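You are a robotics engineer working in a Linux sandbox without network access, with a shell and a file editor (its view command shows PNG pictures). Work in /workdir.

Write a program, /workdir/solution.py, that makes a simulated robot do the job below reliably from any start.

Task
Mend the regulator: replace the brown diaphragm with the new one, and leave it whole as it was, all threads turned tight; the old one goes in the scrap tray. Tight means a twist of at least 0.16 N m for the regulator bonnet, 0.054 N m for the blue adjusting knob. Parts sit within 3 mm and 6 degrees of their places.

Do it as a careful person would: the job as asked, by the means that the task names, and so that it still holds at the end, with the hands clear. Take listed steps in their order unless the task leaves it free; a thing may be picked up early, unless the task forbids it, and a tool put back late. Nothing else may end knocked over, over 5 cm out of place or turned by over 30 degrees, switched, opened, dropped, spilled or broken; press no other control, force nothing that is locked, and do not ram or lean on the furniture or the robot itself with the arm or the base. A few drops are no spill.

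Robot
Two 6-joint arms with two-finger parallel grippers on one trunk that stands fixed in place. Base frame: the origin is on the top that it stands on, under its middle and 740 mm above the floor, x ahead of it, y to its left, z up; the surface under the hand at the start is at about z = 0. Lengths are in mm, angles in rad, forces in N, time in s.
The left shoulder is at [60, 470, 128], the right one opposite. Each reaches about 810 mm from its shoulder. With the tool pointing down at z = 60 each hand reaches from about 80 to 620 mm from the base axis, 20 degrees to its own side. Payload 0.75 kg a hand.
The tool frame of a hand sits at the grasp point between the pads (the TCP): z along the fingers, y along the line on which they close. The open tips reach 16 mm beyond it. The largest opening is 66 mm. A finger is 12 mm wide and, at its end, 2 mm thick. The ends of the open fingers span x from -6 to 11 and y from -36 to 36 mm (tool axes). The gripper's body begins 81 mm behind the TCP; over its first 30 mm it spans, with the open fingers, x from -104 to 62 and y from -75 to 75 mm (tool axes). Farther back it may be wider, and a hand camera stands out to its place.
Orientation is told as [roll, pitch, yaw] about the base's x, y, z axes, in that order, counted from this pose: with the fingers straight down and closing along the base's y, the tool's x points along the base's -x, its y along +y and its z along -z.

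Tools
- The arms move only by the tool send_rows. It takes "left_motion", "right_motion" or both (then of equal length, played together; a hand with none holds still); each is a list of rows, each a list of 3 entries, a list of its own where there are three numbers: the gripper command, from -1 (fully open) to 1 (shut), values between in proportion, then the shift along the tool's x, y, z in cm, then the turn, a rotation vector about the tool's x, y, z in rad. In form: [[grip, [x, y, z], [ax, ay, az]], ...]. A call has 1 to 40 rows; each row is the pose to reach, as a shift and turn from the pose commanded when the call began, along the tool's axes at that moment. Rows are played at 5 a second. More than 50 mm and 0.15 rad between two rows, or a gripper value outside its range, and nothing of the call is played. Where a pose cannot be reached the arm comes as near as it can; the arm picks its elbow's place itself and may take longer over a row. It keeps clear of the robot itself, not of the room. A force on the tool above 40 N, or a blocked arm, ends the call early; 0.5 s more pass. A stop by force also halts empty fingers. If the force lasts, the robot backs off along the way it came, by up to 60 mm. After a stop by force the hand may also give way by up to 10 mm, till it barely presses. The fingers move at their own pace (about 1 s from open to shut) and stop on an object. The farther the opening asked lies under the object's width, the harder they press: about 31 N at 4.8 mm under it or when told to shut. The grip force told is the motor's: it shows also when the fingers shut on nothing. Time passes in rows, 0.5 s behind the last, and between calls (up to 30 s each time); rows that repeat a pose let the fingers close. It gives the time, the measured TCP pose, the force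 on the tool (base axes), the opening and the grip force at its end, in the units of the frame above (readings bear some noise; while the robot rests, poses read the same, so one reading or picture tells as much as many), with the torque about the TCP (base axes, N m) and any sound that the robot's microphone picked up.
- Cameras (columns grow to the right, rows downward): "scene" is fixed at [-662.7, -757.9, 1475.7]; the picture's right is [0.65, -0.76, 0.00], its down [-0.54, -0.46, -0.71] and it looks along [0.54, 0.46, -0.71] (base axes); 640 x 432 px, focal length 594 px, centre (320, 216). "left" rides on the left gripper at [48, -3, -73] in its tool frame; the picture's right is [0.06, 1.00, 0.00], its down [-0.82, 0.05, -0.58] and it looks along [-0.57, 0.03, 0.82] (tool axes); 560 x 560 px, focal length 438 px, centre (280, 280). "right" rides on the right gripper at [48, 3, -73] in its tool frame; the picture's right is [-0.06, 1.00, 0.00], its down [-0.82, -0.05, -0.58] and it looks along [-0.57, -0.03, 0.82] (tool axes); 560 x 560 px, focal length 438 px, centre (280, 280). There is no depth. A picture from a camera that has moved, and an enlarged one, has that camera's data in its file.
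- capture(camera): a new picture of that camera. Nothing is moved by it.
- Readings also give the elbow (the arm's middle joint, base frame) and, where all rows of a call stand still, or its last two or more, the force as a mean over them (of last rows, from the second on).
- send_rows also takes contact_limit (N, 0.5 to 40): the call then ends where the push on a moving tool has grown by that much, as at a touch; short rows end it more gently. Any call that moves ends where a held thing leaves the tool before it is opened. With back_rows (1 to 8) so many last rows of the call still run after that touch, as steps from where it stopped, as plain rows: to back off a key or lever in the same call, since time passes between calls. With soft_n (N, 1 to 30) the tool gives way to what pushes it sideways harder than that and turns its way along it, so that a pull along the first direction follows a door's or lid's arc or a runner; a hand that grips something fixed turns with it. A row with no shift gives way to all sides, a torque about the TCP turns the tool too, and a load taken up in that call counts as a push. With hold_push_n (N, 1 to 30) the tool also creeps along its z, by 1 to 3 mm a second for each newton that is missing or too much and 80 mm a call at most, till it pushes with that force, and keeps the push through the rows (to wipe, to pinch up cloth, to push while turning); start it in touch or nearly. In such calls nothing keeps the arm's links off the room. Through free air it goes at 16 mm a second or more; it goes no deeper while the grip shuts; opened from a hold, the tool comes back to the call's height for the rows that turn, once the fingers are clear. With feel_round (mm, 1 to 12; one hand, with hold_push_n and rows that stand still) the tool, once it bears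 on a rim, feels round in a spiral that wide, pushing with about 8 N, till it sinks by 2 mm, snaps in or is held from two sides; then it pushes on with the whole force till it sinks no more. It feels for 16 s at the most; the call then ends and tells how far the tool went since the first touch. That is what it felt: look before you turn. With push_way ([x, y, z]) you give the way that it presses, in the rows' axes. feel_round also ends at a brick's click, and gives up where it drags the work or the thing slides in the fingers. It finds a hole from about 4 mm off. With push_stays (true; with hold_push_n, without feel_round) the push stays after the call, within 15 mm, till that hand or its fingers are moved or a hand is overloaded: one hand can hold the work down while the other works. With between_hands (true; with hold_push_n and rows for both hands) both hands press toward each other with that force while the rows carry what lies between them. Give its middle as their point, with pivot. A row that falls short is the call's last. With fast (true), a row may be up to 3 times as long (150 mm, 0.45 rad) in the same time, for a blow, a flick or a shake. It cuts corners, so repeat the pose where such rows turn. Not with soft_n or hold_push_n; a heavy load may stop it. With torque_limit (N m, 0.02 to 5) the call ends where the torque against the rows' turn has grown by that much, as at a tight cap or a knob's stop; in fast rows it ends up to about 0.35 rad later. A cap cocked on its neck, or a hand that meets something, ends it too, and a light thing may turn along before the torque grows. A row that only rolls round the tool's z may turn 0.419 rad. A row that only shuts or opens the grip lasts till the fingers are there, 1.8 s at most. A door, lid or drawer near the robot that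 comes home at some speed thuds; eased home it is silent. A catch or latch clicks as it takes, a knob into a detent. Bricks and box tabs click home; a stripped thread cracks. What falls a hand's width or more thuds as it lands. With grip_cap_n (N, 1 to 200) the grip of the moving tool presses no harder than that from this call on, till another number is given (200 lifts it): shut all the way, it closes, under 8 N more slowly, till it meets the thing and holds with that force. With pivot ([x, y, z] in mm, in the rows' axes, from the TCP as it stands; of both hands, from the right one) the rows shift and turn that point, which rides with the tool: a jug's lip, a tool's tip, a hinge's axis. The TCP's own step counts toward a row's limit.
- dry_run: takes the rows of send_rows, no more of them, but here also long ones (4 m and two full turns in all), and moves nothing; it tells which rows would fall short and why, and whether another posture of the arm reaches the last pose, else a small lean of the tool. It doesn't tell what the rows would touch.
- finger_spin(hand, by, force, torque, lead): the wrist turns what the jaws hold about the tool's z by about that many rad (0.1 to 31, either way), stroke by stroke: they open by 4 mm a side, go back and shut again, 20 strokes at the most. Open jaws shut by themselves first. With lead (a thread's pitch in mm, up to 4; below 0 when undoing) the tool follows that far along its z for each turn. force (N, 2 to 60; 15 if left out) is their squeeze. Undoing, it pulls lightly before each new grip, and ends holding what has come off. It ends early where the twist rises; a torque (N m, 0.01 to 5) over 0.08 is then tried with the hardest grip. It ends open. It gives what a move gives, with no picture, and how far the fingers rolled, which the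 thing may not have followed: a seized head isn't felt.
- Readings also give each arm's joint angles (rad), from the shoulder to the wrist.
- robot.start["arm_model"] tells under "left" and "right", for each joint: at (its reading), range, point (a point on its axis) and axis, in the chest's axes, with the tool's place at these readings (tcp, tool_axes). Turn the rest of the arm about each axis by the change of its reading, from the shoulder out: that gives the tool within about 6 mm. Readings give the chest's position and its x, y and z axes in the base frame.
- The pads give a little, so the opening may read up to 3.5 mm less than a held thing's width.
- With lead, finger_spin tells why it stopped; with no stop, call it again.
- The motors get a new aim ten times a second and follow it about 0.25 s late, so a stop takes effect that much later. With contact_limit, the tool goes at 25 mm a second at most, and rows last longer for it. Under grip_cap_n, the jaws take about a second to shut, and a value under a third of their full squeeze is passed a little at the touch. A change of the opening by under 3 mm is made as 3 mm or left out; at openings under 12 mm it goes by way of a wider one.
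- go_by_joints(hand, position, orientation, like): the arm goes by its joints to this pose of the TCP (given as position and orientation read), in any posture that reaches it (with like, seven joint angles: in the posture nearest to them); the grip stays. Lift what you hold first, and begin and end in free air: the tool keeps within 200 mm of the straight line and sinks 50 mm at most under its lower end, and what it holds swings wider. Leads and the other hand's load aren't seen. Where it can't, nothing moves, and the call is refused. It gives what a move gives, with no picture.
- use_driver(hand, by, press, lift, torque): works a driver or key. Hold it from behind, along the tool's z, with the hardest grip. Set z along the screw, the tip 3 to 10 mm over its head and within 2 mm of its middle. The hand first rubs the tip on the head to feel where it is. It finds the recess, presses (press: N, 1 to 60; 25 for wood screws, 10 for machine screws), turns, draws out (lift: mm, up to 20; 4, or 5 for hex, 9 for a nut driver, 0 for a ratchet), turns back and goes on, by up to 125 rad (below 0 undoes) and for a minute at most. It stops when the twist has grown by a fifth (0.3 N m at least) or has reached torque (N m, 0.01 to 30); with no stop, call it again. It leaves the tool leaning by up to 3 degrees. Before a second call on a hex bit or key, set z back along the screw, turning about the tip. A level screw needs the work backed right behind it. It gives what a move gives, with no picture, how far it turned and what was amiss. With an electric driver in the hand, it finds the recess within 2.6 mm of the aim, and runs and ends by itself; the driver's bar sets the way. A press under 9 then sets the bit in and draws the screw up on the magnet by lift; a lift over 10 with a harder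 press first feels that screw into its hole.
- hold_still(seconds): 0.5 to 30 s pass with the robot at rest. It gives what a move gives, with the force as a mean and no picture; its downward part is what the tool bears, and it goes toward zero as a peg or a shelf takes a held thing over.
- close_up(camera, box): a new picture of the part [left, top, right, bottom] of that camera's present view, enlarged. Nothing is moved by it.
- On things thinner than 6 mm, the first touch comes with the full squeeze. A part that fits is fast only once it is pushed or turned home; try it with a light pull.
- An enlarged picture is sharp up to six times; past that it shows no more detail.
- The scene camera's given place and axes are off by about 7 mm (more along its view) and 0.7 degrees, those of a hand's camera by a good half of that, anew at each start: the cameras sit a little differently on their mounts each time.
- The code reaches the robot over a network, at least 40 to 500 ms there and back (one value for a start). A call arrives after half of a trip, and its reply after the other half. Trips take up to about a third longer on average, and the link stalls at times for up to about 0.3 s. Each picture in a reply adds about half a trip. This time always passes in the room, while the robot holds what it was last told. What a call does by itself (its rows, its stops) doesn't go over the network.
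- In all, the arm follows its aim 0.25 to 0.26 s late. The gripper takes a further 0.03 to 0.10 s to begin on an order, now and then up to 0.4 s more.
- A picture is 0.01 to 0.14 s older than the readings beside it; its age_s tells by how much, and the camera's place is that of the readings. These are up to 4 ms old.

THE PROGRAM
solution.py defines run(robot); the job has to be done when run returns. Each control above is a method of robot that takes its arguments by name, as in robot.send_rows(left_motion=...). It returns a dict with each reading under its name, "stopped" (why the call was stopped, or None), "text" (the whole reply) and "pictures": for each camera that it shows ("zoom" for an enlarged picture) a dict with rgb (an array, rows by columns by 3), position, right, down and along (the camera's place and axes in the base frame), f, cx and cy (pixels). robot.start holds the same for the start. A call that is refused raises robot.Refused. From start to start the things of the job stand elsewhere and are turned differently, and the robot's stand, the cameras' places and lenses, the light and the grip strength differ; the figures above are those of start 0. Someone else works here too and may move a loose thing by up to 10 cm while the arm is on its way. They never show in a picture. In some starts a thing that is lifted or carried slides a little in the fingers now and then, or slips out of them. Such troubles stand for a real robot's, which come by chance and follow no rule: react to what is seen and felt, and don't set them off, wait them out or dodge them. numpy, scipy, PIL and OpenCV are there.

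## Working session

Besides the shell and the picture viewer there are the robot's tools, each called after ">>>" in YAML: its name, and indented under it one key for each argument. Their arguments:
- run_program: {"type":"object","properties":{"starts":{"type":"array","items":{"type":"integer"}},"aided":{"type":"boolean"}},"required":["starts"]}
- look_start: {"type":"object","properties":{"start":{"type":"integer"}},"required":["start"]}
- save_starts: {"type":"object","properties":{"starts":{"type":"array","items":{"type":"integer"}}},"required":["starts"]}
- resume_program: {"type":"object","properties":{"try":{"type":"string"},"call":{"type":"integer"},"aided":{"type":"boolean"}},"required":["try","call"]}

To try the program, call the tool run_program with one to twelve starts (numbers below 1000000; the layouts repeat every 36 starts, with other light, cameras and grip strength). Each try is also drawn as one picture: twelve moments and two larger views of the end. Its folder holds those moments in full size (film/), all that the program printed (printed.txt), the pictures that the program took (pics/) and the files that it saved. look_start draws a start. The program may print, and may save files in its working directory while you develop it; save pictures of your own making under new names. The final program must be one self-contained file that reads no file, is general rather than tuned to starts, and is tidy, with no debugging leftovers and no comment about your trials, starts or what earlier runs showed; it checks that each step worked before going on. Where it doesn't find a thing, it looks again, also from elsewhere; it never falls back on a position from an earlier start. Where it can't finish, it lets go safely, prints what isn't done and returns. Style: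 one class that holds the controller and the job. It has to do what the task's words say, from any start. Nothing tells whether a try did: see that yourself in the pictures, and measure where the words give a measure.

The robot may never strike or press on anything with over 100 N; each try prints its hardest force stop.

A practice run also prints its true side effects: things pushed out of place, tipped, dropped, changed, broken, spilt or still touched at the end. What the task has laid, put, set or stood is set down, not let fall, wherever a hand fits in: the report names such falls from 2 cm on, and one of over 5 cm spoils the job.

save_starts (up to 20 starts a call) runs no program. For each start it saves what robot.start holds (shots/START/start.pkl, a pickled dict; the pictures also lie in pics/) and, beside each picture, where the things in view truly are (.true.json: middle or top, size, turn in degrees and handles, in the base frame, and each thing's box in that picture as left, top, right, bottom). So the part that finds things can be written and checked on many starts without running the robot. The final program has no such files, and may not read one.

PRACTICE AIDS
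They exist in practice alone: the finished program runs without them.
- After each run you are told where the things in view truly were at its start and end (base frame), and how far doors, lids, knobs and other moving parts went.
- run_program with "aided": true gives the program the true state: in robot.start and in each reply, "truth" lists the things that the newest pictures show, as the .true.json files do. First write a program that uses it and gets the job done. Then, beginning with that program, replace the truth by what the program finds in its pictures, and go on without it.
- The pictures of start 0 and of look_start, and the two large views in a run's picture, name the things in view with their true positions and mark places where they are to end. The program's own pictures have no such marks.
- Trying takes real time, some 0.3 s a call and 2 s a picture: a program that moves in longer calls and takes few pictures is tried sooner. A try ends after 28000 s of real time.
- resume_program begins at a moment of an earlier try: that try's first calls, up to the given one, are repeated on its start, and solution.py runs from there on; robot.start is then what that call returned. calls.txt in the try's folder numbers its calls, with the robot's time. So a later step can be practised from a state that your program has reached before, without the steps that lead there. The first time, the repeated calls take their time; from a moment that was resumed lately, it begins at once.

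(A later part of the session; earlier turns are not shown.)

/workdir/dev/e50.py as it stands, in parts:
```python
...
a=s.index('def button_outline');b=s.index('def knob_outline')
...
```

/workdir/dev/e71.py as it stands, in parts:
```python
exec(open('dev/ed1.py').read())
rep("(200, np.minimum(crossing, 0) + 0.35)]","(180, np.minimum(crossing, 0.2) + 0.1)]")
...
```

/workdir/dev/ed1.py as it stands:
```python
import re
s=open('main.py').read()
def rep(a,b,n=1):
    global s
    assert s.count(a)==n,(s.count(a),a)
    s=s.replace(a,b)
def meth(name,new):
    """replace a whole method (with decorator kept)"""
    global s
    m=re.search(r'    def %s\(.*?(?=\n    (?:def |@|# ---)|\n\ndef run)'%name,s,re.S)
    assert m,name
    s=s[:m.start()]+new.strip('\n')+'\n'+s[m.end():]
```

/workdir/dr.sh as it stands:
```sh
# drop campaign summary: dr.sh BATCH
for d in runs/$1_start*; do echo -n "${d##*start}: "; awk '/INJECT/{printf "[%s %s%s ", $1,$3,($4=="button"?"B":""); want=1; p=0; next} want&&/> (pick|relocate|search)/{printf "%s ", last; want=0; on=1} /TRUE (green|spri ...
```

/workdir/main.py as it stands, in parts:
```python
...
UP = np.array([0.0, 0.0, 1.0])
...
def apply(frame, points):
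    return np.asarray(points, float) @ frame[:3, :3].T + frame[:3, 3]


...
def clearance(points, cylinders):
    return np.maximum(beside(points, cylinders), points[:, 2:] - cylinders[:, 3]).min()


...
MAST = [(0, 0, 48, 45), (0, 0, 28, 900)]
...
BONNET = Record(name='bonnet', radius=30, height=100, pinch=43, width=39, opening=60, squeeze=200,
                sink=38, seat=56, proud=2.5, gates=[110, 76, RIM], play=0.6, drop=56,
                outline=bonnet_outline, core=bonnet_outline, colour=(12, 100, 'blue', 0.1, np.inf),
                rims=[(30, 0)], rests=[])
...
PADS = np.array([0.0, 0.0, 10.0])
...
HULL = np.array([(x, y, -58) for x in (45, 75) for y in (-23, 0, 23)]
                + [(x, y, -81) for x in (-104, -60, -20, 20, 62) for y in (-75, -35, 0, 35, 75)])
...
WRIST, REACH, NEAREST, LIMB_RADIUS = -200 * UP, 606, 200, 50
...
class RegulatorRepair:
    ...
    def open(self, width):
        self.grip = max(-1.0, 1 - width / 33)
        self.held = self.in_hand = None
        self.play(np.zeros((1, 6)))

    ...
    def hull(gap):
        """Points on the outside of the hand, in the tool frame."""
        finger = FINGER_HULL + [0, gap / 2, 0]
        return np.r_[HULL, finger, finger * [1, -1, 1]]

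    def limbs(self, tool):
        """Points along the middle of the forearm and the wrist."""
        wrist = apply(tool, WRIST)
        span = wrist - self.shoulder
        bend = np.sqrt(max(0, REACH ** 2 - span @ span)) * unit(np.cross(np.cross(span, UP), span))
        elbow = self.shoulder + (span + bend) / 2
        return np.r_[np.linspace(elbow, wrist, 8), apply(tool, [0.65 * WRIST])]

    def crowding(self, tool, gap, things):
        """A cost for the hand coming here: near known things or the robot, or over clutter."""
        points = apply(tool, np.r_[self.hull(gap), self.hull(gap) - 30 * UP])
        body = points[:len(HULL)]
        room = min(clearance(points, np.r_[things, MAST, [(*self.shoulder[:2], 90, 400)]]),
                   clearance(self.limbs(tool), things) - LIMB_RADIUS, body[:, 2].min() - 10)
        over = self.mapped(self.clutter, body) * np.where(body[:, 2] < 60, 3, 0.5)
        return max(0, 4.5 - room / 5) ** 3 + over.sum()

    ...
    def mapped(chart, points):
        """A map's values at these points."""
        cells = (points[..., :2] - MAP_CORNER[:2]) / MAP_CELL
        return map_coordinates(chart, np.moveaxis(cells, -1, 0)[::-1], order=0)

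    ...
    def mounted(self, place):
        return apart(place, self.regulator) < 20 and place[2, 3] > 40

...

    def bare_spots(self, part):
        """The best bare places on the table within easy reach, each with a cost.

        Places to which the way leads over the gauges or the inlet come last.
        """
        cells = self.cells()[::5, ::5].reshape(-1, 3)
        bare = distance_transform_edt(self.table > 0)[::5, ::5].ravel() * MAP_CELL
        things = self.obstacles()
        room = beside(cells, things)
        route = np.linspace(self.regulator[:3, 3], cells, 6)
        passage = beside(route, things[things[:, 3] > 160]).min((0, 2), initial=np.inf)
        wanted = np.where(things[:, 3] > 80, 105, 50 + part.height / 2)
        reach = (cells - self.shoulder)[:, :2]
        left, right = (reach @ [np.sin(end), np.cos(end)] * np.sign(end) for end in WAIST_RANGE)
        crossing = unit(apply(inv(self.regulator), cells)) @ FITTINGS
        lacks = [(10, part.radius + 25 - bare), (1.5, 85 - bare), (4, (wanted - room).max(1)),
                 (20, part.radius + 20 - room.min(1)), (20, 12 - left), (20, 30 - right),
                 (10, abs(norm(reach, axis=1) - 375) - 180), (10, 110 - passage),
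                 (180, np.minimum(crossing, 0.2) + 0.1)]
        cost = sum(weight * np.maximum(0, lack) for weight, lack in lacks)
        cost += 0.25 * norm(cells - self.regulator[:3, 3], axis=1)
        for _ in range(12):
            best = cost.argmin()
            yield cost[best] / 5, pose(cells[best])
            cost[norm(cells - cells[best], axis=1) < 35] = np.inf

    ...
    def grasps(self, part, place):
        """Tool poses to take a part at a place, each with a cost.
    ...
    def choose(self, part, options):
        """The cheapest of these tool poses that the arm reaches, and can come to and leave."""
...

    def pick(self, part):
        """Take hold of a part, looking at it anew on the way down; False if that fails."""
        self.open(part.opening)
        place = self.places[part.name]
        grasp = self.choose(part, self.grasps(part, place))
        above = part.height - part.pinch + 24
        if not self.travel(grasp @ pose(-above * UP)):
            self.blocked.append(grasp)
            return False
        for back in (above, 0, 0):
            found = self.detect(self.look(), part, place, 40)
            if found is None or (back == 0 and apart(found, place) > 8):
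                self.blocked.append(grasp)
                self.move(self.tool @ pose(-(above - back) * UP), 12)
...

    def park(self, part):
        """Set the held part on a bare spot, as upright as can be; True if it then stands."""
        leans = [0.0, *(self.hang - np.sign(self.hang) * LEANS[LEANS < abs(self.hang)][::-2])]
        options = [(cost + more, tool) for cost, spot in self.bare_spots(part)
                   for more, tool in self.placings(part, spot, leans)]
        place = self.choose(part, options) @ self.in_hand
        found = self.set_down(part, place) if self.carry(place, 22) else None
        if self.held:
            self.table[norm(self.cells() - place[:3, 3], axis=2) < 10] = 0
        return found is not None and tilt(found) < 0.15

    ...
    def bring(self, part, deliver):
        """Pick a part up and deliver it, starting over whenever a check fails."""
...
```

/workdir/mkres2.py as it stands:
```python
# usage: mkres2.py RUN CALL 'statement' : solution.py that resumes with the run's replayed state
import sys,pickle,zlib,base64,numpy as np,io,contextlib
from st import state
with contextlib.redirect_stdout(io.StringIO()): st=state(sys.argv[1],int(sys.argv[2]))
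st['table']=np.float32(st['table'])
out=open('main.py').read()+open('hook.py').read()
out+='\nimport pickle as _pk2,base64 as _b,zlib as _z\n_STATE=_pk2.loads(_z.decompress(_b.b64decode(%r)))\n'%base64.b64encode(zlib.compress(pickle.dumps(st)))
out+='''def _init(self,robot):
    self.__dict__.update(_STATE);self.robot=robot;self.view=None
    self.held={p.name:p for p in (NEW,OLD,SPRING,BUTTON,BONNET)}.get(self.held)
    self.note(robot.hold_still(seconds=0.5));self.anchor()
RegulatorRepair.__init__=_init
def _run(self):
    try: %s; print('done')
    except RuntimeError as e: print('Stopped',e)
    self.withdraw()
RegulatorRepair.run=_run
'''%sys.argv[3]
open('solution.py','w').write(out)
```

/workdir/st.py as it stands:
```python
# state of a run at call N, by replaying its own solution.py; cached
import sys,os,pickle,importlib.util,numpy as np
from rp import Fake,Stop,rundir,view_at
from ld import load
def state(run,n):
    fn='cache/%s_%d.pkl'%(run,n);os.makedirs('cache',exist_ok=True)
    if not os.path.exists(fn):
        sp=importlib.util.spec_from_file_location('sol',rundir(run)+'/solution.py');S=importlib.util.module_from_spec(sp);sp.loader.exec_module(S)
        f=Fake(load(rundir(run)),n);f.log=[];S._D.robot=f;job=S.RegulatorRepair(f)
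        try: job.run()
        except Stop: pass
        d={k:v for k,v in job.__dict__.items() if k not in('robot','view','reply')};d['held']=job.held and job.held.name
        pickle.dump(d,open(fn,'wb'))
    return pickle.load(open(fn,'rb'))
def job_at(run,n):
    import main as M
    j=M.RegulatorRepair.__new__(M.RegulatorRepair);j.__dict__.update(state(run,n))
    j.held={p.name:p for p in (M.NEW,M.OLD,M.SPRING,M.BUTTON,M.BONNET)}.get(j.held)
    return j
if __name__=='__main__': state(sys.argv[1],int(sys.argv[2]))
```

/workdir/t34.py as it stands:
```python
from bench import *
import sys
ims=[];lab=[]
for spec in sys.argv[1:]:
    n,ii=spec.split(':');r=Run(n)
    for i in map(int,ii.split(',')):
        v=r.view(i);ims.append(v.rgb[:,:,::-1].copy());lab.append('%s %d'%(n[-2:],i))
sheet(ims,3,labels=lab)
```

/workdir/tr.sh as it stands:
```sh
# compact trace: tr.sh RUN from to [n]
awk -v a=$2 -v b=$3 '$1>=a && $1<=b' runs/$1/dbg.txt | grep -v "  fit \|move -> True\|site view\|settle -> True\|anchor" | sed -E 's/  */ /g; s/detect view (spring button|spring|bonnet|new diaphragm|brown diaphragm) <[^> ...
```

```bash
cd /workdir && cat > dev/e72.py <<'EOF'
exec(open('dev/ed1.py').read())
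meth('crowding','''
    def room(self, tool, gap, things):
        """How near the hand, coming to this pose, and the arm get to any of these things."""
        hand = apply(tool, np.r_[self.hull(gap), self.hull(gap) - 30 * UP])
        return min(clearance(hand, things), clearance(self.limbs(tool), things) - LIMB_RADIUS)

    def crowding(self, tool, gap, things):
        """A cost for the hand coming here: near known things or the robot, or over clutter."""
        hand = apply(tool, np.r_[self.hull(gap), self.hull(gap) - 30 * UP])
        body = hand[:len(HULL)]
        room = min(self.room(tool, gap, things), body[:, 2].min() - 10,
                   clearance(hand, np.r_[MAST, [(*self.shoulder[:2], 90, 400)]]))
        over = self.mapped(self.clutter, body) * np.where(body[:, 2] < 60, 3, 0.5)
        return max(0, 4.5 - room / 5) ** 3 + over.sum()
''')
rep('''    def bare_spots(self, part):
        """The best bare places on the table within easy reach, each with a cost.
''','''    def bare_spots(self, part, avoid):
        """The best bare places within easy reach and away from points to avoid, each with a cost.
''')
rep("""                 (180, np.minimum(crossing, 0.2) + 0.1)]
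""","""                 (180, np.minimum(crossing, 0.2) + 0.1),
                 *((10, 160 - norm((cells - point)[:, :2], axis=1)) for point in avoid)]
""")
rep("    def park(self, part):","    def park(self, part, avoid=()):")
rep("for cost, spot in self.bare_spots(part)\n","for cost, spot in self.bare_spots(part, avoid)\n")
rep('''    def pick(self, part):
        """Take hold of a part, looking at it anew on the way down; False if that fails."""
        self.open(part.opening)
        place = self.places[part.name]
        grasp = self.choose(part, self.grasps(part, place))
''','''    def bars(self, part, grasp):
        """Whether the parked bonnet stands in the way of a grasp on another part."""
        place = self.places[BONNET.name]
        if part is BONNET or self.mounted(place):
            return False
        bonnet = np.array([(*place[:2, 3], BONNET.radius, BONNET.height)])
        return self.room(grasp, part.opening, bonnet) < 3

    def pick(self, part):
        """Take hold of a part, looking at it anew on the way down; False if that fails."""
        self.open(part.opening)
        place = self.places[part.name]
        grasp = self.choose(part, self.grasps(part, place))
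        if self.bars(part, grasp):
            self.bring(BONNET, partial(self.park, avoid=apply(grasp, [PADS, 0.7 * WRIST])))
            return False
''')
open('main.py','w').write(s)
EOF
python dev/e72.py; awk 'length>100' main.py; python mkres2.py 063_start1056 215 'self.relocate(BUTTON);self.bring(BUTTON,self.park)'; grep -n "_s=\|def _s" -A8 hook.py | head -20
```

```text
9:    def _strip(s,rep):
10-        o=dict(rep); o['pictures']={c:{**{k:v for k,v in p.items() if k!='rgb'},'png':cv2.imencode('.png',p['rgb'][:,:,::-1])[1]} for c,p in rep.get('pictures',{}).items()}
11-        return o
12-    def __getattr__(s,n):
13-        f=getattr(s._r,n)
14-        def g(**kw):
15-            rep=f(**kw); s.log.append((n,kw,s._strip(rep)))
16-            x=' | '.join(l for l in rep['text'].split('\n') if not l.startswith(('t:','left_','right_','chest','left joints','right joints')))
17-            if n not in('capture','close_up') and 'every row is in reach' not in x and (x.strip() or rep.get('stopped')): _p('!!',rep.get('stopped'),x[:300])
--
27:def _s(x):
28-    if isinstance(x,np.ndarray) and x.shape==(4,4): return '<%s t%.1f y%.0f>'%(x[:3,3].round(1),np.degrees(tilt(x)) if tilt(x)<2.3 else -np.degrees(np.pi-tilt(x)),np.degrees(bearing(x[:3,0]*np.sign(x[2,2]))))
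29-    if isinstance(x,Record):
30-        if hasattr(x,'name'): return x.name
31-        if hasattr(x,'share'): return 'fit(%s %d %.2f)'%(_s(x.pose),x.hits,x.share)
32-        return 'view'
33-    if isinstance(x,(tuple,list)): return '('+','.join(map(_s,x))+')'
34-    if isinstance(x,(float,np.floating)): return '%.2f'%x
35-    if callable(x): return getattr(x,'__name__','f')
```

>>> resume_program:
  try: "063_start1056"
  call: 215
  aided: true

```text
start 1056: the program ran to its end; ended at 547 s after 83 calls; force stops 0; side effects: none; picture: runs/064_start1056/film.png
truly, at the start (base frame, mm): new diaphragm middle [273.0, 139.0, 9.0], turned 23.0 degrees; regulator bonnet middle [200.0, 320.0, 84.0], turned -90.0 degrees; blue adjusting knob middle [200.0, 320.0, 129.0], turned -90.0 degrees; scrap tray top [89.0, 130.0, 4.0], turned -39.0 degrees; leaflet middle [506.0, 381.0, 133.0], turned -97.0 degrees; red hose plug middle [318.0, -360.0, 9.0], turned -90.0 degrees; hose chart middle [580.0, -450.0, 148.0], turned -90.0 degrees; red hose middle [225.0, -287.0, 5.0]; red hose plug middle [318.0, -215.0, 9.0], turned -90.0 degrees; blue hose plug middle [318.0, -155.0, 9.0], turned -90.0 degrees
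truly, at the end (base frame, mm): new diaphragm middle [273.0, 139.0, 9.0], turned 23.0 degrees; green spring middle [200.0, 320.0, 77.0], turned -90.0 degrees; spring button middle [290.0, 525.0, 10.0], turned -17.0 degrees; regulator bonnet middle [176.0, 650.0, 32.0], turned 135.0 degrees; blue adjusting knob middle [176.0, 650.0, 80.0], turned 131.0 degrees; brown diaphragm middle [200.0, 320.0, 66.0], turned -90.0 degrees; scrap tray top [89.0, 130.0, 4.0], turned -39.0 degrees; leaflet middle [506.0, 381.0, 133.0], turned -97.0 degrees; red hose plug middle [318.0, -360.0, 9.0], turned -90.0 degrees; hose chart middle [580.0, -450.0, 148.0], turned -90.0 degrees; red hose middle [225.0, -287.0, 5.0]; work gloves middle [468.0, 726.0, 13.0], turned -170.0 degrees; red hose plug middle [318.0, -215.0, 9.0], turned -90.0 degrees; blue hose plug middle [318.0, -155.0, 9.0], turned -90.0 degrees
done
calls 84 t 547.3 cpu 29 MB 367
```

```bash
cd /workdir && cp main.py old/main_065.py && sed -i 's/^PARTS=.*/PARTS=[(BUTTON,520),(SPRING,520),(OLD,300),(NEW,200)]/' exp3.py && cat main.py hook.py exp3.py > solution.py
```

```text
(no output)
```

>>> run_program:
  starts: [224,225,226,227,228,229,230,231,232,233,234,235]
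  aided: true

```text
start 224: the program ran to its end; ended at 1280 s after 810 calls; force stops 0; side effects: none; picture: runs/065_start224/film.png
truly, at the start (base frame, mm): new diaphragm middle [332.0, 93.0, 9.0], turned -124.0 degrees; regulator bonnet middle [300.0, 270.0, 84.0], turned -90.0 degrees; blue adjusting knob middle [300.0, 270.0, 129.0], turned -90.0 degrees; scrap tray top [214.0, 51.0, 4.0], turned -91.0 degrees; red hose plug middle [418.0, -410.0, 9.0], turned -90.0 degrees; red hose middle [325.0, -337.0, 5.0]; red hose plug middle [418.0, -265.0, 9.0], turned -90.0 degrees; leaflet middle [545.0, 211.0, 133.0], turned -101.0 degrees; blue hose plug middle [418.0, -205.0, 9.0], turned -90.0 degrees; work gloves middle [568.0, 676.0, 13.0], turned -170.0 degrees; hose chart middle [680.0, -500.0, 148.0], turned -90.0 degrees
truly, at the end (base frame, mm): regulator bonnet middle [300.0, 270.0, 84.0], turned -41.0 degrees; blue adjusting knob middle [300.0, 270.0, 129.0], turned -41.0 degrees; brown diaphragm middle [217.0, 48.0, 13.0], turned 71.0 degrees; scrap tray top [214.0, 51.0, 4.0], turned -91.0 degrees; leaflet middle [545.0, 211.0, 133.0], turned -101.0 degrees; red hose plug middle [418.0, -410.0, 9.0], turned -90.0 degrees; scrap tray middle [214.0, 51.0, 15.0], turned -91.0 degrees; red hose middle [325.0, -337.0, 5.0]; red hose plug middle [418.0, -265.0, 9.0], turned -90.0 degrees; blue hose plug middle [418.0, -205.0, 9.0], turned -90.0 degrees; hose chart middle [680.0, -500.0, 148.0], turned -90.0 degrees
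The regulator is mended.
calls 811 t 1280.1 cpu 127 MB 448

start 225: the program ran to its end; ended at 1100 s after 749 calls; force stops 0; side effects: none; picture: runs/065_start225/film.png
truly, at the start (base frame, mm): new diaphragm middle [152.0, -41.0, 9.0], turned 156.0 degrees; regulator bonnet middle [200.0, 120.0, 84.0], turned -90.0 degrees; blue adjusting knob middle [200.0, 120.0, 129.0], turned -90.0 degrees; scrap tray top [141.0, -166.0, 4.0], turned -29.0 degrees; leaflet middle [413.0, 178.0, 133.0], turned -86.0 degrees; scrap tray middle [141.0, -166.0, 15.0], turned -29.0 degrees; work gloves middle [468.0, 526.0, 13.0], turned -170.0 degrees; blue hose plug middle [318.0, -355.0, 9.0], turned -90.0 degrees
truly, at the end (base frame, mm): regulator bonnet middle [200.0, 120.0, 84.0], turned 53.0 degrees; blue adjusting knob middle [200.0, 120.0, 129.0], turned 53.0 degrees; brown diaphragm middle [146.0, -174.0, 13.0], turned 80.0 degrees; scrap tray top [141.0, -166.0, 4.0], turned -29.0 degrees; leaflet middle [413.0, 178.0, 133.0], turned -86.0 degrees; red hose plug middle [318.0, -415.0, 9.0], turned -90.0 degrees; red hose middle [225.0, -487.0, 5.0]; red hose plug middle [318.0, -560.0, 9.0], turned -90.0 degrees; blue hose plug middle [318.0, -355.0, 9.0], turned -90.0 degrees; scrap tray middle [141.0, -166.0, 15.0], turned -29.0 degrees; hose chart middle [580.0, -650.0, 148.0], turned -90.0 degrees
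The regulator is mended.
calls 750 t 1100.2 cpu 57 MB 442

start 226: the program ran to its end; ended at 1143 s after 736 calls; force stops 0; side effects: none; picture: runs/065_start226/film.png
truly, at the start (base frame, mm): new diaphragm middle [148.0, 179.0, 9.0], turned 34.0 degrees; regulator bonnet middle [250.0, 170.0, 84.0], turned -90.0 degrees; blue adjusting knob middle [250.0, 170.0, 129.0], turned -90.0 degrees; scrap tray top [298.0, -147.0, 4.0], turned -107.0 degrees; leaflet middle [439.0, 195.0, 133.0], turned -99.0 degrees; red hose middle [275.0, -437.0, 5.0]; red hose plug middle [368.0, -510.0, 9.0], turned -90.0 degrees; red hose plug middle [368.0, -365.0, 9.0], turned -90.0 degrees; blue hose plug middle [368.0, -305.0, 9.0], turned -90.0 degrees; hose chart middle [630.0, -600.0, 148.0], turned -90.0 degrees
truly, at the end (base frame, mm): regulator bonnet middle [250.0, 170.0, 84.0], turned -69.0 degrees; blue adjusting knob middle [250.0, 170.0, 129.0], turned -69.0 degrees; brown diaphragm middle [299.0, -149.0, 13.0], turned 162.0 degrees; scrap tray top [298.0, -148.0, 4.0], turned -107.0 degrees; leaflet middle [439.0, 195.0, 133.0], turned -99.0 degrees; red hose middle [275.0, -437.0, 5.0]; red hose plug middle [368.0, -510.0, 9.0], turned -90.0 degrees; red hose plug middle [368.0, -365.0, 9.0], turned -90.0 degrees; blue hose plug middle [368.0, -305.0, 9.0], turned -90.0 degrees; scrap tray middle [298.0, -148.0, 15.0], turned -107.0 degrees; hose chart middle [630.0, -600.0, 148.0], turned -90.0 degrees
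The regulator is mended.
calls 737 t 1143.0 cpu 133 MB 430

start 227: the program ran to its end; ended at 814 s after 492 calls; force stops 0; side effects: none; picture: runs/065_start227/film.png
truly, at the start (base frame, mm): new diaphragm middle [83.0, 223.0, 9.0], turned -119.0 degrees; regulator bonnet middle [200.0, 320.0, 84.0], turned -90.0 degrees; blue adjusting knob middle [200.0, 320.0, 129.0], turned -90.0 degrees; scrap tray top [208.0, 124.0, 4.0], turned 6.0 degrees; leaflet middle [439.0, 266.0, 133.0], turned -84.0 degrees; red hose plug middle [318.0, -360.0, 9.0], turned -90.0 degrees; hose chart middle [580.0, -450.0, 148.0], turned -90.0 degrees; red hose middle [225.0, -287.0, 5.0]; red hose plug middle [318.0, -215.0, 9.0], turned -90.0 degrees; work gloves middle [468.0, 726.0, 13.0], turned -170.0 degrees; blue hose plug middle [318.0, -155.0, 9.0], turned -90.0 degrees
truly, at the end (base frame, mm): new diaphragm middle [283.0, 577.0, 9.0], turned 42.0 degrees; green spring middle [180.0, 486.0, 16.0], turned -41.0 degrees; spring button middle [197.0, 627.0, 10.0], turned -64.0 degrees; regulator bonnet middle [265.0, 737.0, 32.0], turned 66.0 degrees; brown diaphragm middle [200.0, 320.0, 66.0], turned -90.0 degrees; scrap tray top [219.0, 122.0, 4.0], turned 7.0 degrees; red hose plug middle [318.0, -360.0, 9.0], turned -90.0 degrees; hose chart middle [580.0, -450.0, 148.0], turned -90.0 degrees; red hose middle [225.0, -287.0, 5.0]; leaflet middle [439.0, 266.0, 133.0], turned -84.0 degrees; red hose plug middle [318.0, -215.0, 9.0], turned -90.0 degrees; scrap tray middle [219.0, 122.0, 15.0], turned 7.0 degrees; blue hose plug middle [318.0, -155.0, 9.0], turned -90.0 degrees
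Stopped: the place for the spring is out of reach. Not done: take out the spring; scrap the brown diaphragm; fit the new diaphragm; put back the spring; put back the spring button; put back and tighten the bonnet; tighten the knob.
calls 493 t 813.9 cpu 84 MB 431

start 228: the program ran to its end; ended at 1399 s after 725 calls; force stops 0; side effects: none; picture: runs/065_start228/film.png
truly, at the start (base frame, mm): new diaphragm middle [273.0, 139.0, 9.0], turned 23.0 degrees; regulator bonnet middle [200.0, 320.0, 84.0], turned -90.0 degrees; blue adjusting knob middle [200.0, 320.0, 129.0], turned -90.0 degrees; leaflet middle [506.0, 381.0, 133.0], turned -97.0 degrees; red hose plug middle [318.0, -360.0, 9.0], turned -90.0 degrees; hose chart middle [580.0, -450.0, 148.0], turned -90.0 degrees; red hose middle [225.0, -287.0, 5.0]; red hose plug middle [318.0, -215.0, 9.0], turned -90.0 degrees; work gloves middle [468.0, 726.0, 13.0], turned -170.0 degrees
truly, at the end (base frame, mm): regulator bonnet middle [200.0, 320.0, 84.0], turned 10.0 degrees; blue adjusting knob middle [200.0, 320.0, 129.0], turned 10.0 degrees; brown diaphragm middle [91.0, 127.0, 13.0], turned 71.0 degrees; scrap tray middle [89.0, 130.0, 15.0], turned -39.0 degrees; red hose plug middle [318.0, -360.0, 9.0], turned -90.0 degrees; hose chart middle [580.0, -450.0, 148.0], turned -90.0 degrees; leaflet middle [506.0, 381.0, 133.0], turned -97.0 degrees; red hose middle [225.0, -287.0, 5.0]; red hose plug middle [318.0, -215.0, 9.0], turned -90.0 degrees
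The regulator is mended.
calls 726 t 1398.8 cpu 96 MB 454

start 229: the program ran to its end; ended at 1248 s after 811 calls; force stops 0; side effects: none; picture: runs/065_start229/film.png
truly, at the start (base frame, mm): new diaphragm middle [195.0, 81.0, 9.0], turned 139.0 degrees; regulator bonnet middle [300.0, 120.0, 84.0], turned -90.0 degrees; blue adjusting knob middle [300.0, 120.0, 129.0], turned -90.0 degrees; scrap tray top [222.0, -150.0, 4.0], turned -78.0 degrees; scrap tray middle [222.0, -150.0, 15.0], turned -78.0 degrees; leaflet middle [574.0, 34.0, 133.0], turned -100.0 degrees; work gloves middle [568.0, 526.0, 13.0], turned -170.0 degrees
truly, at the end (base frame, mm): regulator bonnet middle [300.0, 120.0, 84.0], turned -70.0 degrees; blue adjusting knob middle [300.0, 120.0, 129.0], turned -70.0 degrees; brown diaphragm middle [225.0, -161.0, 13.0], turned -56.0 degrees; scrap tray top [222.0, -150.0, 4.0], turned -78.0 degrees; red hose middle [325.0, -487.0, 5.0]; red hose plug middle [418.0, -415.0, 9.0], turned -90.0 degrees; red hose plug middle [418.0, -560.0, 9.0], turned -90.0 degrees; blue hose plug middle [418.0, -355.0, 9.0], turned -90.0 degrees; leaflet middle [574.0, 34.0, 133.0], turned -100.0 degrees; scrap tray middle [222.0, -150.0, 15.0], turned -78.0 degrees
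The regulator is mended.
calls 812 t 1248.0 cpu 131 MB 446

start 230: the program ran to its end; ended at 1326 s after 810 calls; force stops 1, the hardest at 58 N; side effects: none; picture: runs/065_start230/film.png
truly, at the start (base frame, mm): new diaphragm middle [300.0, 148.0, 9.0], turned 173.0 degrees; regulator bonnet middle [200.0, 120.0, 84.0], turned -90.0 degrees; blue adjusting knob middle [200.0, 120.0, 129.0], turned -90.0 degrees; scrap tray top [152.0, -120.0, 4.0], turned -24.0 degrees; red hose plug middle [318.0, -415.0, 9.0], turned -90.0 degrees; red hose plug middle [318.0, -560.0, 9.0], turned -90.0 degrees; red hose middle [225.0, -487.0, 5.0]; leaflet middle [460.0, 62.0, 133.0], turned -93.0 degrees; blue hose plug middle [318.0, -355.0, 9.0], turned -90.0 degrees; work gloves middle [468.0, 526.0, 13.0], turned -170.0 degrees; hose chart middle [580.0, -650.0, 148.0], turned -90.0 degrees
truly, at the end (base frame, mm): new diaphragm middle [270.0, 123.0, 9.0], turned -153.0 degrees; green spring middle [311.0, 329.0, 16.0], turned -97.0 degrees; spring button middle [257.0, 477.0, 10.0], turned -86.0 degrees; regulator bonnet middle [144.0, 296.0, 32.0], turned 61.0 degrees; blue adjusting knob middle [144.0, 296.0, 80.0], turned 60.0 degrees; brown diaphragm middle [156.0, -124.0, 13.0], turned 161.0 degrees; scrap tray top [152.0, -120.0, 4.0], turned -24.0 degrees; red hose plug middle [318.0, -415.0, 9.0], turned -90.0 degrees; red hose plug middle [318.0, -560.0, 9.0], turned -90.0 degrees; red hose middle [225.0, -487.0, 5.0]; leaflet middle [460.0, 62.0, 133.0], turned -93.0 degrees; blue hose plug middle [318.0, -355.0, 9.0], turned -90.0 degrees; scrap tray middle [152.0, -120.0, 15.0], turned -24.0 degrees; hose chart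 middle [580.0, -650.0, 148.0], turned -90.0 degrees
Stopped: the new diaphragm could not be put in its place. Not done: fit the new diaphragm; put back the spring; put back the spring button; put back and tighten the bonnet; tighten the knob.
calls 811 t 1325.8 cpu 234 MB 455

start 231: the program ran to its end; ended at 608 s after 284 calls; force stops 3, the hardest at 50 N; side effects: none; picture: runs/065_start231/film.png
truly, at the start (base frame, mm): new diaphragm middle [167.0, 30.0, 9.0], turned -90.0 degrees; regulator bonnet middle [250.0, 70.0, 84.0], turned -90.0 degrees; blue adjusting knob middle [250.0, 70.0, 129.0], turned -90.0 degrees; scrap tray top [187.0, -104.0, 4.0], turned -73.0 degrees; scrap tray middle [187.0, -104.0, 15.0], turned -73.0 degrees; leaflet middle [497.0, 76.0, 133.0], turned -105.0 degrees; blue hose plug middle [368.0, -405.0, 9.0], turned -90.0 degrees
truly, at the end (base frame, mm): new diaphragm middle [167.0, 30.0, 9.0], turned -90.0 degrees; green spring middle [250.0, 70.0, 77.0], turned -90.0 degrees; spring button middle [379.0, 419.0, 12.0], turned -54.0 degrees; regulator bonnet middle [162.0, 203.0, 32.0], turned 41.0 degrees; blue adjusting knob middle [162.0, 203.0, 80.0], turned 38.0 degrees; brown diaphragm middle [250.0, 70.0, 66.0], turned -90.0 degrees; scrap tray top [187.0, -104.0, 4.0], turned -73.0 degrees; red hose middle [275.0, -537.0, 5.0]; red hose plug middle [368.0, -465.0, 9.0], turned -90.0 degrees; work gloves middle [521.0, 475.0, 13.0], turned -169.0 degrees; blue hose plug middle [368.0, -405.0, 9.0], turned -90.0 degrees; red hose plug middle [368.0, -610.0, 9.0], turned -90.0 degrees; leaflet middle [497.0, 76.0, 133.0], turned -105.0 degrees
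Stopped: the hand keeps running into something. Not done: take off the spring button; take out the spring; scrap the brown diaphragm; fit the new diaphragm; put back the spring; put back the spring button; put back and tighten the bonnet; tighten the knob.
calls 285 t 608.3 cpu 134 MB 399

start 232: the program ran to its end; ended at 799 s after 480 calls; force stops 0; side effects: none; picture: runs/065_start232/film.png
truly, at the start (base frame, mm): new diaphragm middle [117.0, -2.0, 9.0], turned -12.0 degrees; regulator bonnet middle [300.0, 120.0, 84.0], turned -90.0 degrees; blue adjusting knob middle [300.0, 120.0, 129.0], turned -90.0 degrees; scrap tray top [363.0, -61.0, 4.0], turned -122.0 degrees; scrap tray middle [363.0, -61.0, 15.0], turned -122.0 degrees; leaflet middle [611.0, 139.0, 133.0], turned -86.0 degrees; blue hose plug middle [418.0, -355.0, 9.0], turned -90.0 degrees; work gloves middle [568.0, 526.0, 13.0], turned -170.0 degrees
truly, at the end (base frame, mm): 
Stopped: the brown diaphragm was not found. Not done: scrap the brown diaphragm; fit the new diaphragm; put back the spring; put back the spring button; put back and tighten the bonnet; tighten the knob.
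calls 481 t 799.3 cpu 117 MB 430

start 233: the program ran to its end; ended at 809 s after 416 calls; force stops 0; side effects: none; picture: runs/065_start233/film.png
truly, at the start (base frame, mm): new diaphragm middle [15.0, 186.0, 9.0], turned 165.0 degrees; regulator bonnet middle [150.0, 320.0, 84.0], turned -90.0 degrees; blue adjusting knob middle [150.0, 320.0, 129.0], turned -90.0 degrees; scrap tray top [166.0, 94.0, 4.0], turned -166.0 degrees; leaflet middle [354.0, 363.0, 133.0], turned -88.0 degrees; hose chart middle [530.0, -450.0, 148.0], turned -90.0 degrees; red hose plug middle [268.0, -360.0, 9.0], turned -90.0 degrees; red hose middle [175.0, -287.0, 5.0]; work gloves middle [418.0, 726.0, 13.0], turned -170.0 degrees; red hose plug middle [268.0, -215.0, 9.0], turned -90.0 degrees; blue hose plug middle [268.0, -155.0, 9.0], turned -90.0 degrees
truly, at the end (base frame, mm): new diaphragm middle [15.0, 186.0, 9.0], turned 165.0 degrees; green spring middle [227.0, 766.0, 16.0], turned 151.0 degrees; spring button middle [257.0, -43.0, 10.0], turned -153.0 degrees; regulator bonnet middle [183.0, 673.0, 32.0], turned 162.0 degrees; blue adjusting knob middle [183.0, 673.0, 80.0], turned 160.0 degrees; brown diaphragm middle [182.0, 80.0, 15.0], turned -83.0 degrees; scrap tray top [166.0, 94.0, 4.0], turned -166.0 degrees; hose chart middle [530.0, -450.0, 148.0], turned -90.0 degrees; work gloves middle [418.0, 726.0, 13.0], turned -170.0 degrees; red hose plug middle [268.0, -360.0, 9.0], turned -90.0 degrees; red hose middle [175.0, -287.0, 5.0]; leaflet middle [354.0, 363.0, 133.0], turned -88.0 degrees; red hose plug middle [268.0, -215.0, 9.0], turned -90.0 degrees; blue hose plug middle [268.0, -155.0, 9.0], turned -90.0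 degrees
Stopped: the brown diaphragm was not found. Not done: scrap the brown diaphragm; fit the new diaphragm; put back the spring; put back the spring button; put back and tighten the bonnet; tighten the knob.
calls 417 t 808.7 cpu 101 MB 425

start 234: the program ran to its end; ended at 907 s after 512 calls; force stops 0; side effects: reg perished is still touched; picture: runs/065_start234/film.png
truly, at the start (base frame, mm): new diaphragm middle [108.0, 51.0, 9.0], turned -29.0 degrees; regulator bonnet middle [150.0, 320.0, 84.0], turned -90.0 degrees; blue adjusting knob middle [150.0, 320.0, 129.0], turned -90.0 degrees; scrap tray top [26.0, 231.0, 4.0], turned 68.0 degrees; leaflet middle [419.0, 334.0, 133.0], turned -89.0 degrees; hose chart middle [530.0, -450.0, 148.0], turned -90.0 degrees; red hose plug middle [268.0, -360.0, 9.0], turned -90.0 degrees; red hose middle [175.0, -287.0, 5.0]; work gloves middle [418.0, 726.0, 13.0], turned -170.0 degrees
truly, at the end (base frame, mm): new diaphragm middle [234.0, 89.0, 9.0], turned 46.0 degrees; green spring middle [214.0, 176.0, 16.0], turned -67.0 degrees; spring button middle [295.0, 33.0, 10.0], turned -83.0 degrees; regulator bonnet middle [244.0, 616.0, 32.0], turned 82.0 degrees; blue adjusting knob middle [244.0, 616.0, 80.0], turned 81.0 degrees; scrap tray top [25.0, 231.0, 4.0], turned 68.0 degrees; hose chart middle [530.0, -450.0, 148.0], turned -90.0 degrees; red hose plug middle [268.0, -360.0, 9.0], turned -90.0 degrees; work gloves middle [418.0, 726.0, 13.0], turned -170.0 degrees; red hose middle [175.0, -287.0, 5.0]; leaflet middle [419.0, 334.0, 133.0], turned -89.0 degrees
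Stopped: the brown diaphragm was not found. Not done: scrap the brown diaphragm; fit the new diaphragm; put back the spring; put back the spring button; put back and tighten the bonnet; tighten the knob.
calls 513 t 907.3 cpu 157 MB 454

start 235: the program ran to its end; ended at 1353 s after 738 calls; force stops 0; side effects: none; picture: runs/065_start235/film.png
truly, at the start (base frame, mm): new diaphragm middle [298.0, 100.0, 9.0], turned 139.0 degrees; regulator bonnet middle [300.0, 270.0, 84.0], turned -90.0 degrees; blue adjusting knob middle [300.0, 270.0, 129.0], turned -90.0 degrees; scrap tray top [292.0, -27.0, 4.0], turned -90.0 degrees; red hose plug middle [418.0, -410.0, 9.0], turned -90.0 degrees; red hose middle [325.0, -337.0, 5.0]; leaflet middle [556.0, 197.0, 133.0], turned -109.0 degrees; red hose plug middle [418.0, -265.0, 9.0], turned -90.0 degrees; hose chart middle [680.0, -500.0, 148.0], turned -90.0 degrees
truly, at the end (base frame, mm): regulator bonnet middle [300.0, 270.0, 84.0], turned -88.0 degrees; blue adjusting knob middle [300.0, 270.0, 129.0], turned -88.0 degrees; brown diaphragm middle [294.0, -28.0, 13.0], turned 31.0 degrees; scrap tray top [292.0, -27.0, 4.0], turned -90.0 degrees; leaflet middle [556.0, 197.0, 133.0], turned -109.0 degrees; red hose plug middle [418.0, -410.0, 9.0], turned -90.0 degrees; red hose middle [325.0, -337.0, 5.0]; scrap tray middle [292.0, -27.0, 15.0], turned -90.0 degrees; red hose plug middle [418.0, -265.0, 9.0], turned -90.0 degrees; hose chart middle [680.0, -500.0, 148.0], turned -90.0 degrees
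The regulator is mended.
calls 739 t 1352.7 cpu 93 MB 425
```

```bash
cd /workdir && sh dr.sh 065 | cut -c1-190; for n in 232 233 234; do c=$(grep "INJECT brown" runs/065_start$n/dbg.txt | awk '{print $1}'); echo "== $n"; sh tr.sh 065_start$n $c 900 400 90 | grep -E "INJECT|^ [0-9]+ T |det |choose|shut|inspect" | awk '{k=$2 $3 $4 $5; if(k!=pk)print; pk=k}' | head -14; done
```

```text
224: [228 spring t 0 z16.0 ok picks 2] [284 brown t 0 z9.0 ok picks 2] [345 new t 0 z9.0 ok picks 2] [450 springB t 43 z12.0 ok picks 14]  The regulator is mended.
225: [131 new t 0 z9.0 ok picks 2] [376 brown t 0 z71.0 ok picks 5] [486 spring t 0 z16.0 ok picks 2] [550 springB t 0 z10.0 ok picks 2]  The regulator is mended.
226: [211 springB t 180 z10.0 ok picks 4] [344 spring t 0 z16.0 ok picks 2] [414 brown t 0 z9.0 ok picks 2] [474 new t 0 z9.0 ok picks 2]  The regulator is mended.
227: [125 new t 0 z9.0 ok picks 2] [280 springB t 180 z14.0 ok picks 4] [411 spring t 0 z16.0 FAIL picks 2] Stopped: the place for the spring is out of reach. Not done:
228: [241 spring t 0 z16.0 ok picks 2] [351 new t 0 z9.0 ok picks 6] [562 springB t 0 z10.0 ok picks 2]  The regulator is mended.
229: [244 spring t 0 z77.0 ok picks 2] [305 brown t 180 z9.0 ok picks 2] [362 new t 0 z9.0 ok picks 2] [462 springB t 180 z10.0 ok picks 10]  The regulator is mended.
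230: [221 springB t 43 z12.0 ok picks 2] [326 brown t 0 z9.0 ok picks 2] [389 new t 180 z9.0 ok picks 7]  Stopped: the new diaphragm could not be put in its place. No
231: [213 springB t 120 z12.0 FAIL picks 3] Stopped: the hand keeps running into something. Not done: ta
232: [126 new t 0 z9.0 ok picks 2] [305 spring t 90 z13.0 ok picks 4] [417 brown t 93 z21.0 FAIL picks 1] Stopped: the brown diaphragm was not found. Not done: scrap 
233: [253 spring t 90 z13.0 ok picks 2] [345 brown t 134 z15.0 FAIL picks 1] Stopped: the brown diaphragm was not found. Not done: scrap 
234: [131 new t 0 z9.0 ok picks 2] [284 springB t 180 z10.0 ok picks 3] [390 spring t 0 z16.0 ok picks 2] [451 brown t 41 z21.0 FAIL picks 1] Stopped: the brown diaphragm was not found. Not 
235: [205 springB t 120 z12.0 ok picks 2] [308 brown t 36 z20.0 ok picks 5] [478 new t 0 z9.0 ok picks 2]  The regulator is mended.
== 232
 417 T [336, 15, 87] tilt 7
 417 INJECT brown diaphragm <[325 9 78] t6 y-17>
 418 T [313, 28, 21] tilt 93
 420 inspect -> False 
 422 choose -> <[324 8 100] t-0 y-60> 
 426 det 40 -> None 
 430 det 130 -> None 
 438 det 220 -> None 
== 233
 345 T [163, 166, 85] tilt 3
 345 INJECT brown diaphragm <[157 159 74] t3 y-97>
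 346 T [182, 80, 15] tilt 134
 348 inspect -> False 
 350 choose -> <[158 159 98. ] t-0 y-124> 
 354 det 40 -> None 
 359 det 130 -> None 
 365 det 220 -> None 
 410 det 220 -> <[203 705 18] t-39 y55> 
 415 det 40 -> None 
== 234
 451 T [98, 278, 91] tilt 16
 451 INJECT brown diaphragm <[ 93 275. 81] t15 y-66>
 452 T [90, 345, 21] tilt 41
 454 inspect -> False 
 456 choose -> <[ 98. 274 105] t-8 y-148> 
 459 T [90, 345, 21] tilt 40
 462 det 40 -> None 
 469 det 130 -> None 
 470 T [90, 345, 21] tilt 39
 474 det 220 -> None 
 476 T [90, 345, 21] tilt 38
 477 det 220 -> None 
 480 T [90, 345, 20] tilt 38
 480 det 220 -> None 
```

```bash
cd /workdir && echo 231; sh tr.sh 065_start231 213 300 400 125 | grep -E "choose|passed its limit|det .*<|move -> False" | cut -c1-110| head -12; echo 227; sh tr.sh 065_start227 411 500 400 150 | grep -E "choose|det .*<|fall short" | awk '{k=$2; if(k!=pk)print; pk=k}' | head; grep -c "fall short" runs/065_start227/dbg.txt; echo 230; sh tr.sh 065_start230 389 900 900 110 | grep -E "choose|passed its limit|release ->|> park|> install|shut" | awk '{k=$2; if(k!=pk)print; pk=k}' | cut -c1-70 | head -42; python t34.py 065_start233:354,359,365 065_start232:426,430 065_start231:222; python -c "
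import cv2;i=cv2.imread('v/a.jpg');cv2.imwrite('v/a.jpg',cv2.resize(i,None,fx=.6,fy=.6,interpolation=cv2.INTER_AREA))"
```

```text
231
 215 move -> False n=3 at <[254 91 133] t-0 y39> err [ 36 147 1] F[-0, 1, 0]
 218 choose -> <[253 91 132] t-0 y-63> 
 248 det 220 -> <[370 407 17. ] t122 y156> 
 251 det 40 -> <[375 406 15] t118 y161> 
 253 choose -> <[378 417 22] t-28 y76> 
 259 det 40 -> <[379 407 18] t119 y160> 
 262 !! stopped in row 8 (left hand): the force on the tool passed its limit at 48 N (the readings are from af
 262 move -> False n=1 at <[385 427 43] t-28 y75> err [ -3 -8 -15] F[-6, -0, 3]
 266 choose -> <[382 419 25] t-32 y-105> 
 275 det 40 -> <[377 407. 19] t119 y160> 
 277 !! stopped in row 8 (left hand): the force on the tool passed its limit at 50 N (the readings are from af
 277 move -> False n=1 at <[385 430 46] t-32 y-107> err [ -4 -11 -18] F[-3, -1, 0]
227
 416 choose -> <[238 396 147] t-0 y-22> 
 424 det 130 -> <[174 486 -1] t2 y-0> 
 426 !! None left hand would fall short: row 6 (row 6: the arm would meet the robot's body; short by 46 mm and 0 rad; no clear posture reaches the las
66
230
 394 choose -> <[254 127 101. ] t-0 y-60> 
 415 !! stopped in row 7 (left hand): the force on the tool passed its
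 418 choose -> <[264 122. 24] t-44 y79> 
 461 shut 200 -> None gap 39 force 30
 464 > park bonnet
 465 choose -> <[139 290 54] t-0 y-66> 
 481 < release -> <[141 290 1] t0 y-66> 
 483 choose -> <[263 119 26] t-44 y82> 
 683 shut 200 -> None gap 0 force 23
 687 choose -> <[190 117 76] t-0 y-1> Traceback (most recent call last):
  File "/workdir/t34.py", line 7, in <module>
    v=r.view(i);ims.append(v.rgb[:,:,::-1].copy());lab.append('%s %d'%(n[-2:],i))
  File "/workdir/bench.py", line 22, in view
    p=s.L[i][2]['pictures']['left'];j=s.job;rep=s.reply(i)
      ~~~~~~~~~~~~~~~~~~~~~^^^^^^^^
KeyError: 'left'
```

```bash
cd /workdir && python t34.py 065_start233:354,359,365 065_start232:426,430 065_start231:259; python -c "
import cv2;i=cv2.imread('v/a.jpg');cv2.imwrite('v/a.jpg',cv2.resize(i,None,fx=.8,fy=.8,interpolation=cv2.INTER_AREA))"
```

```text
(no output)
```

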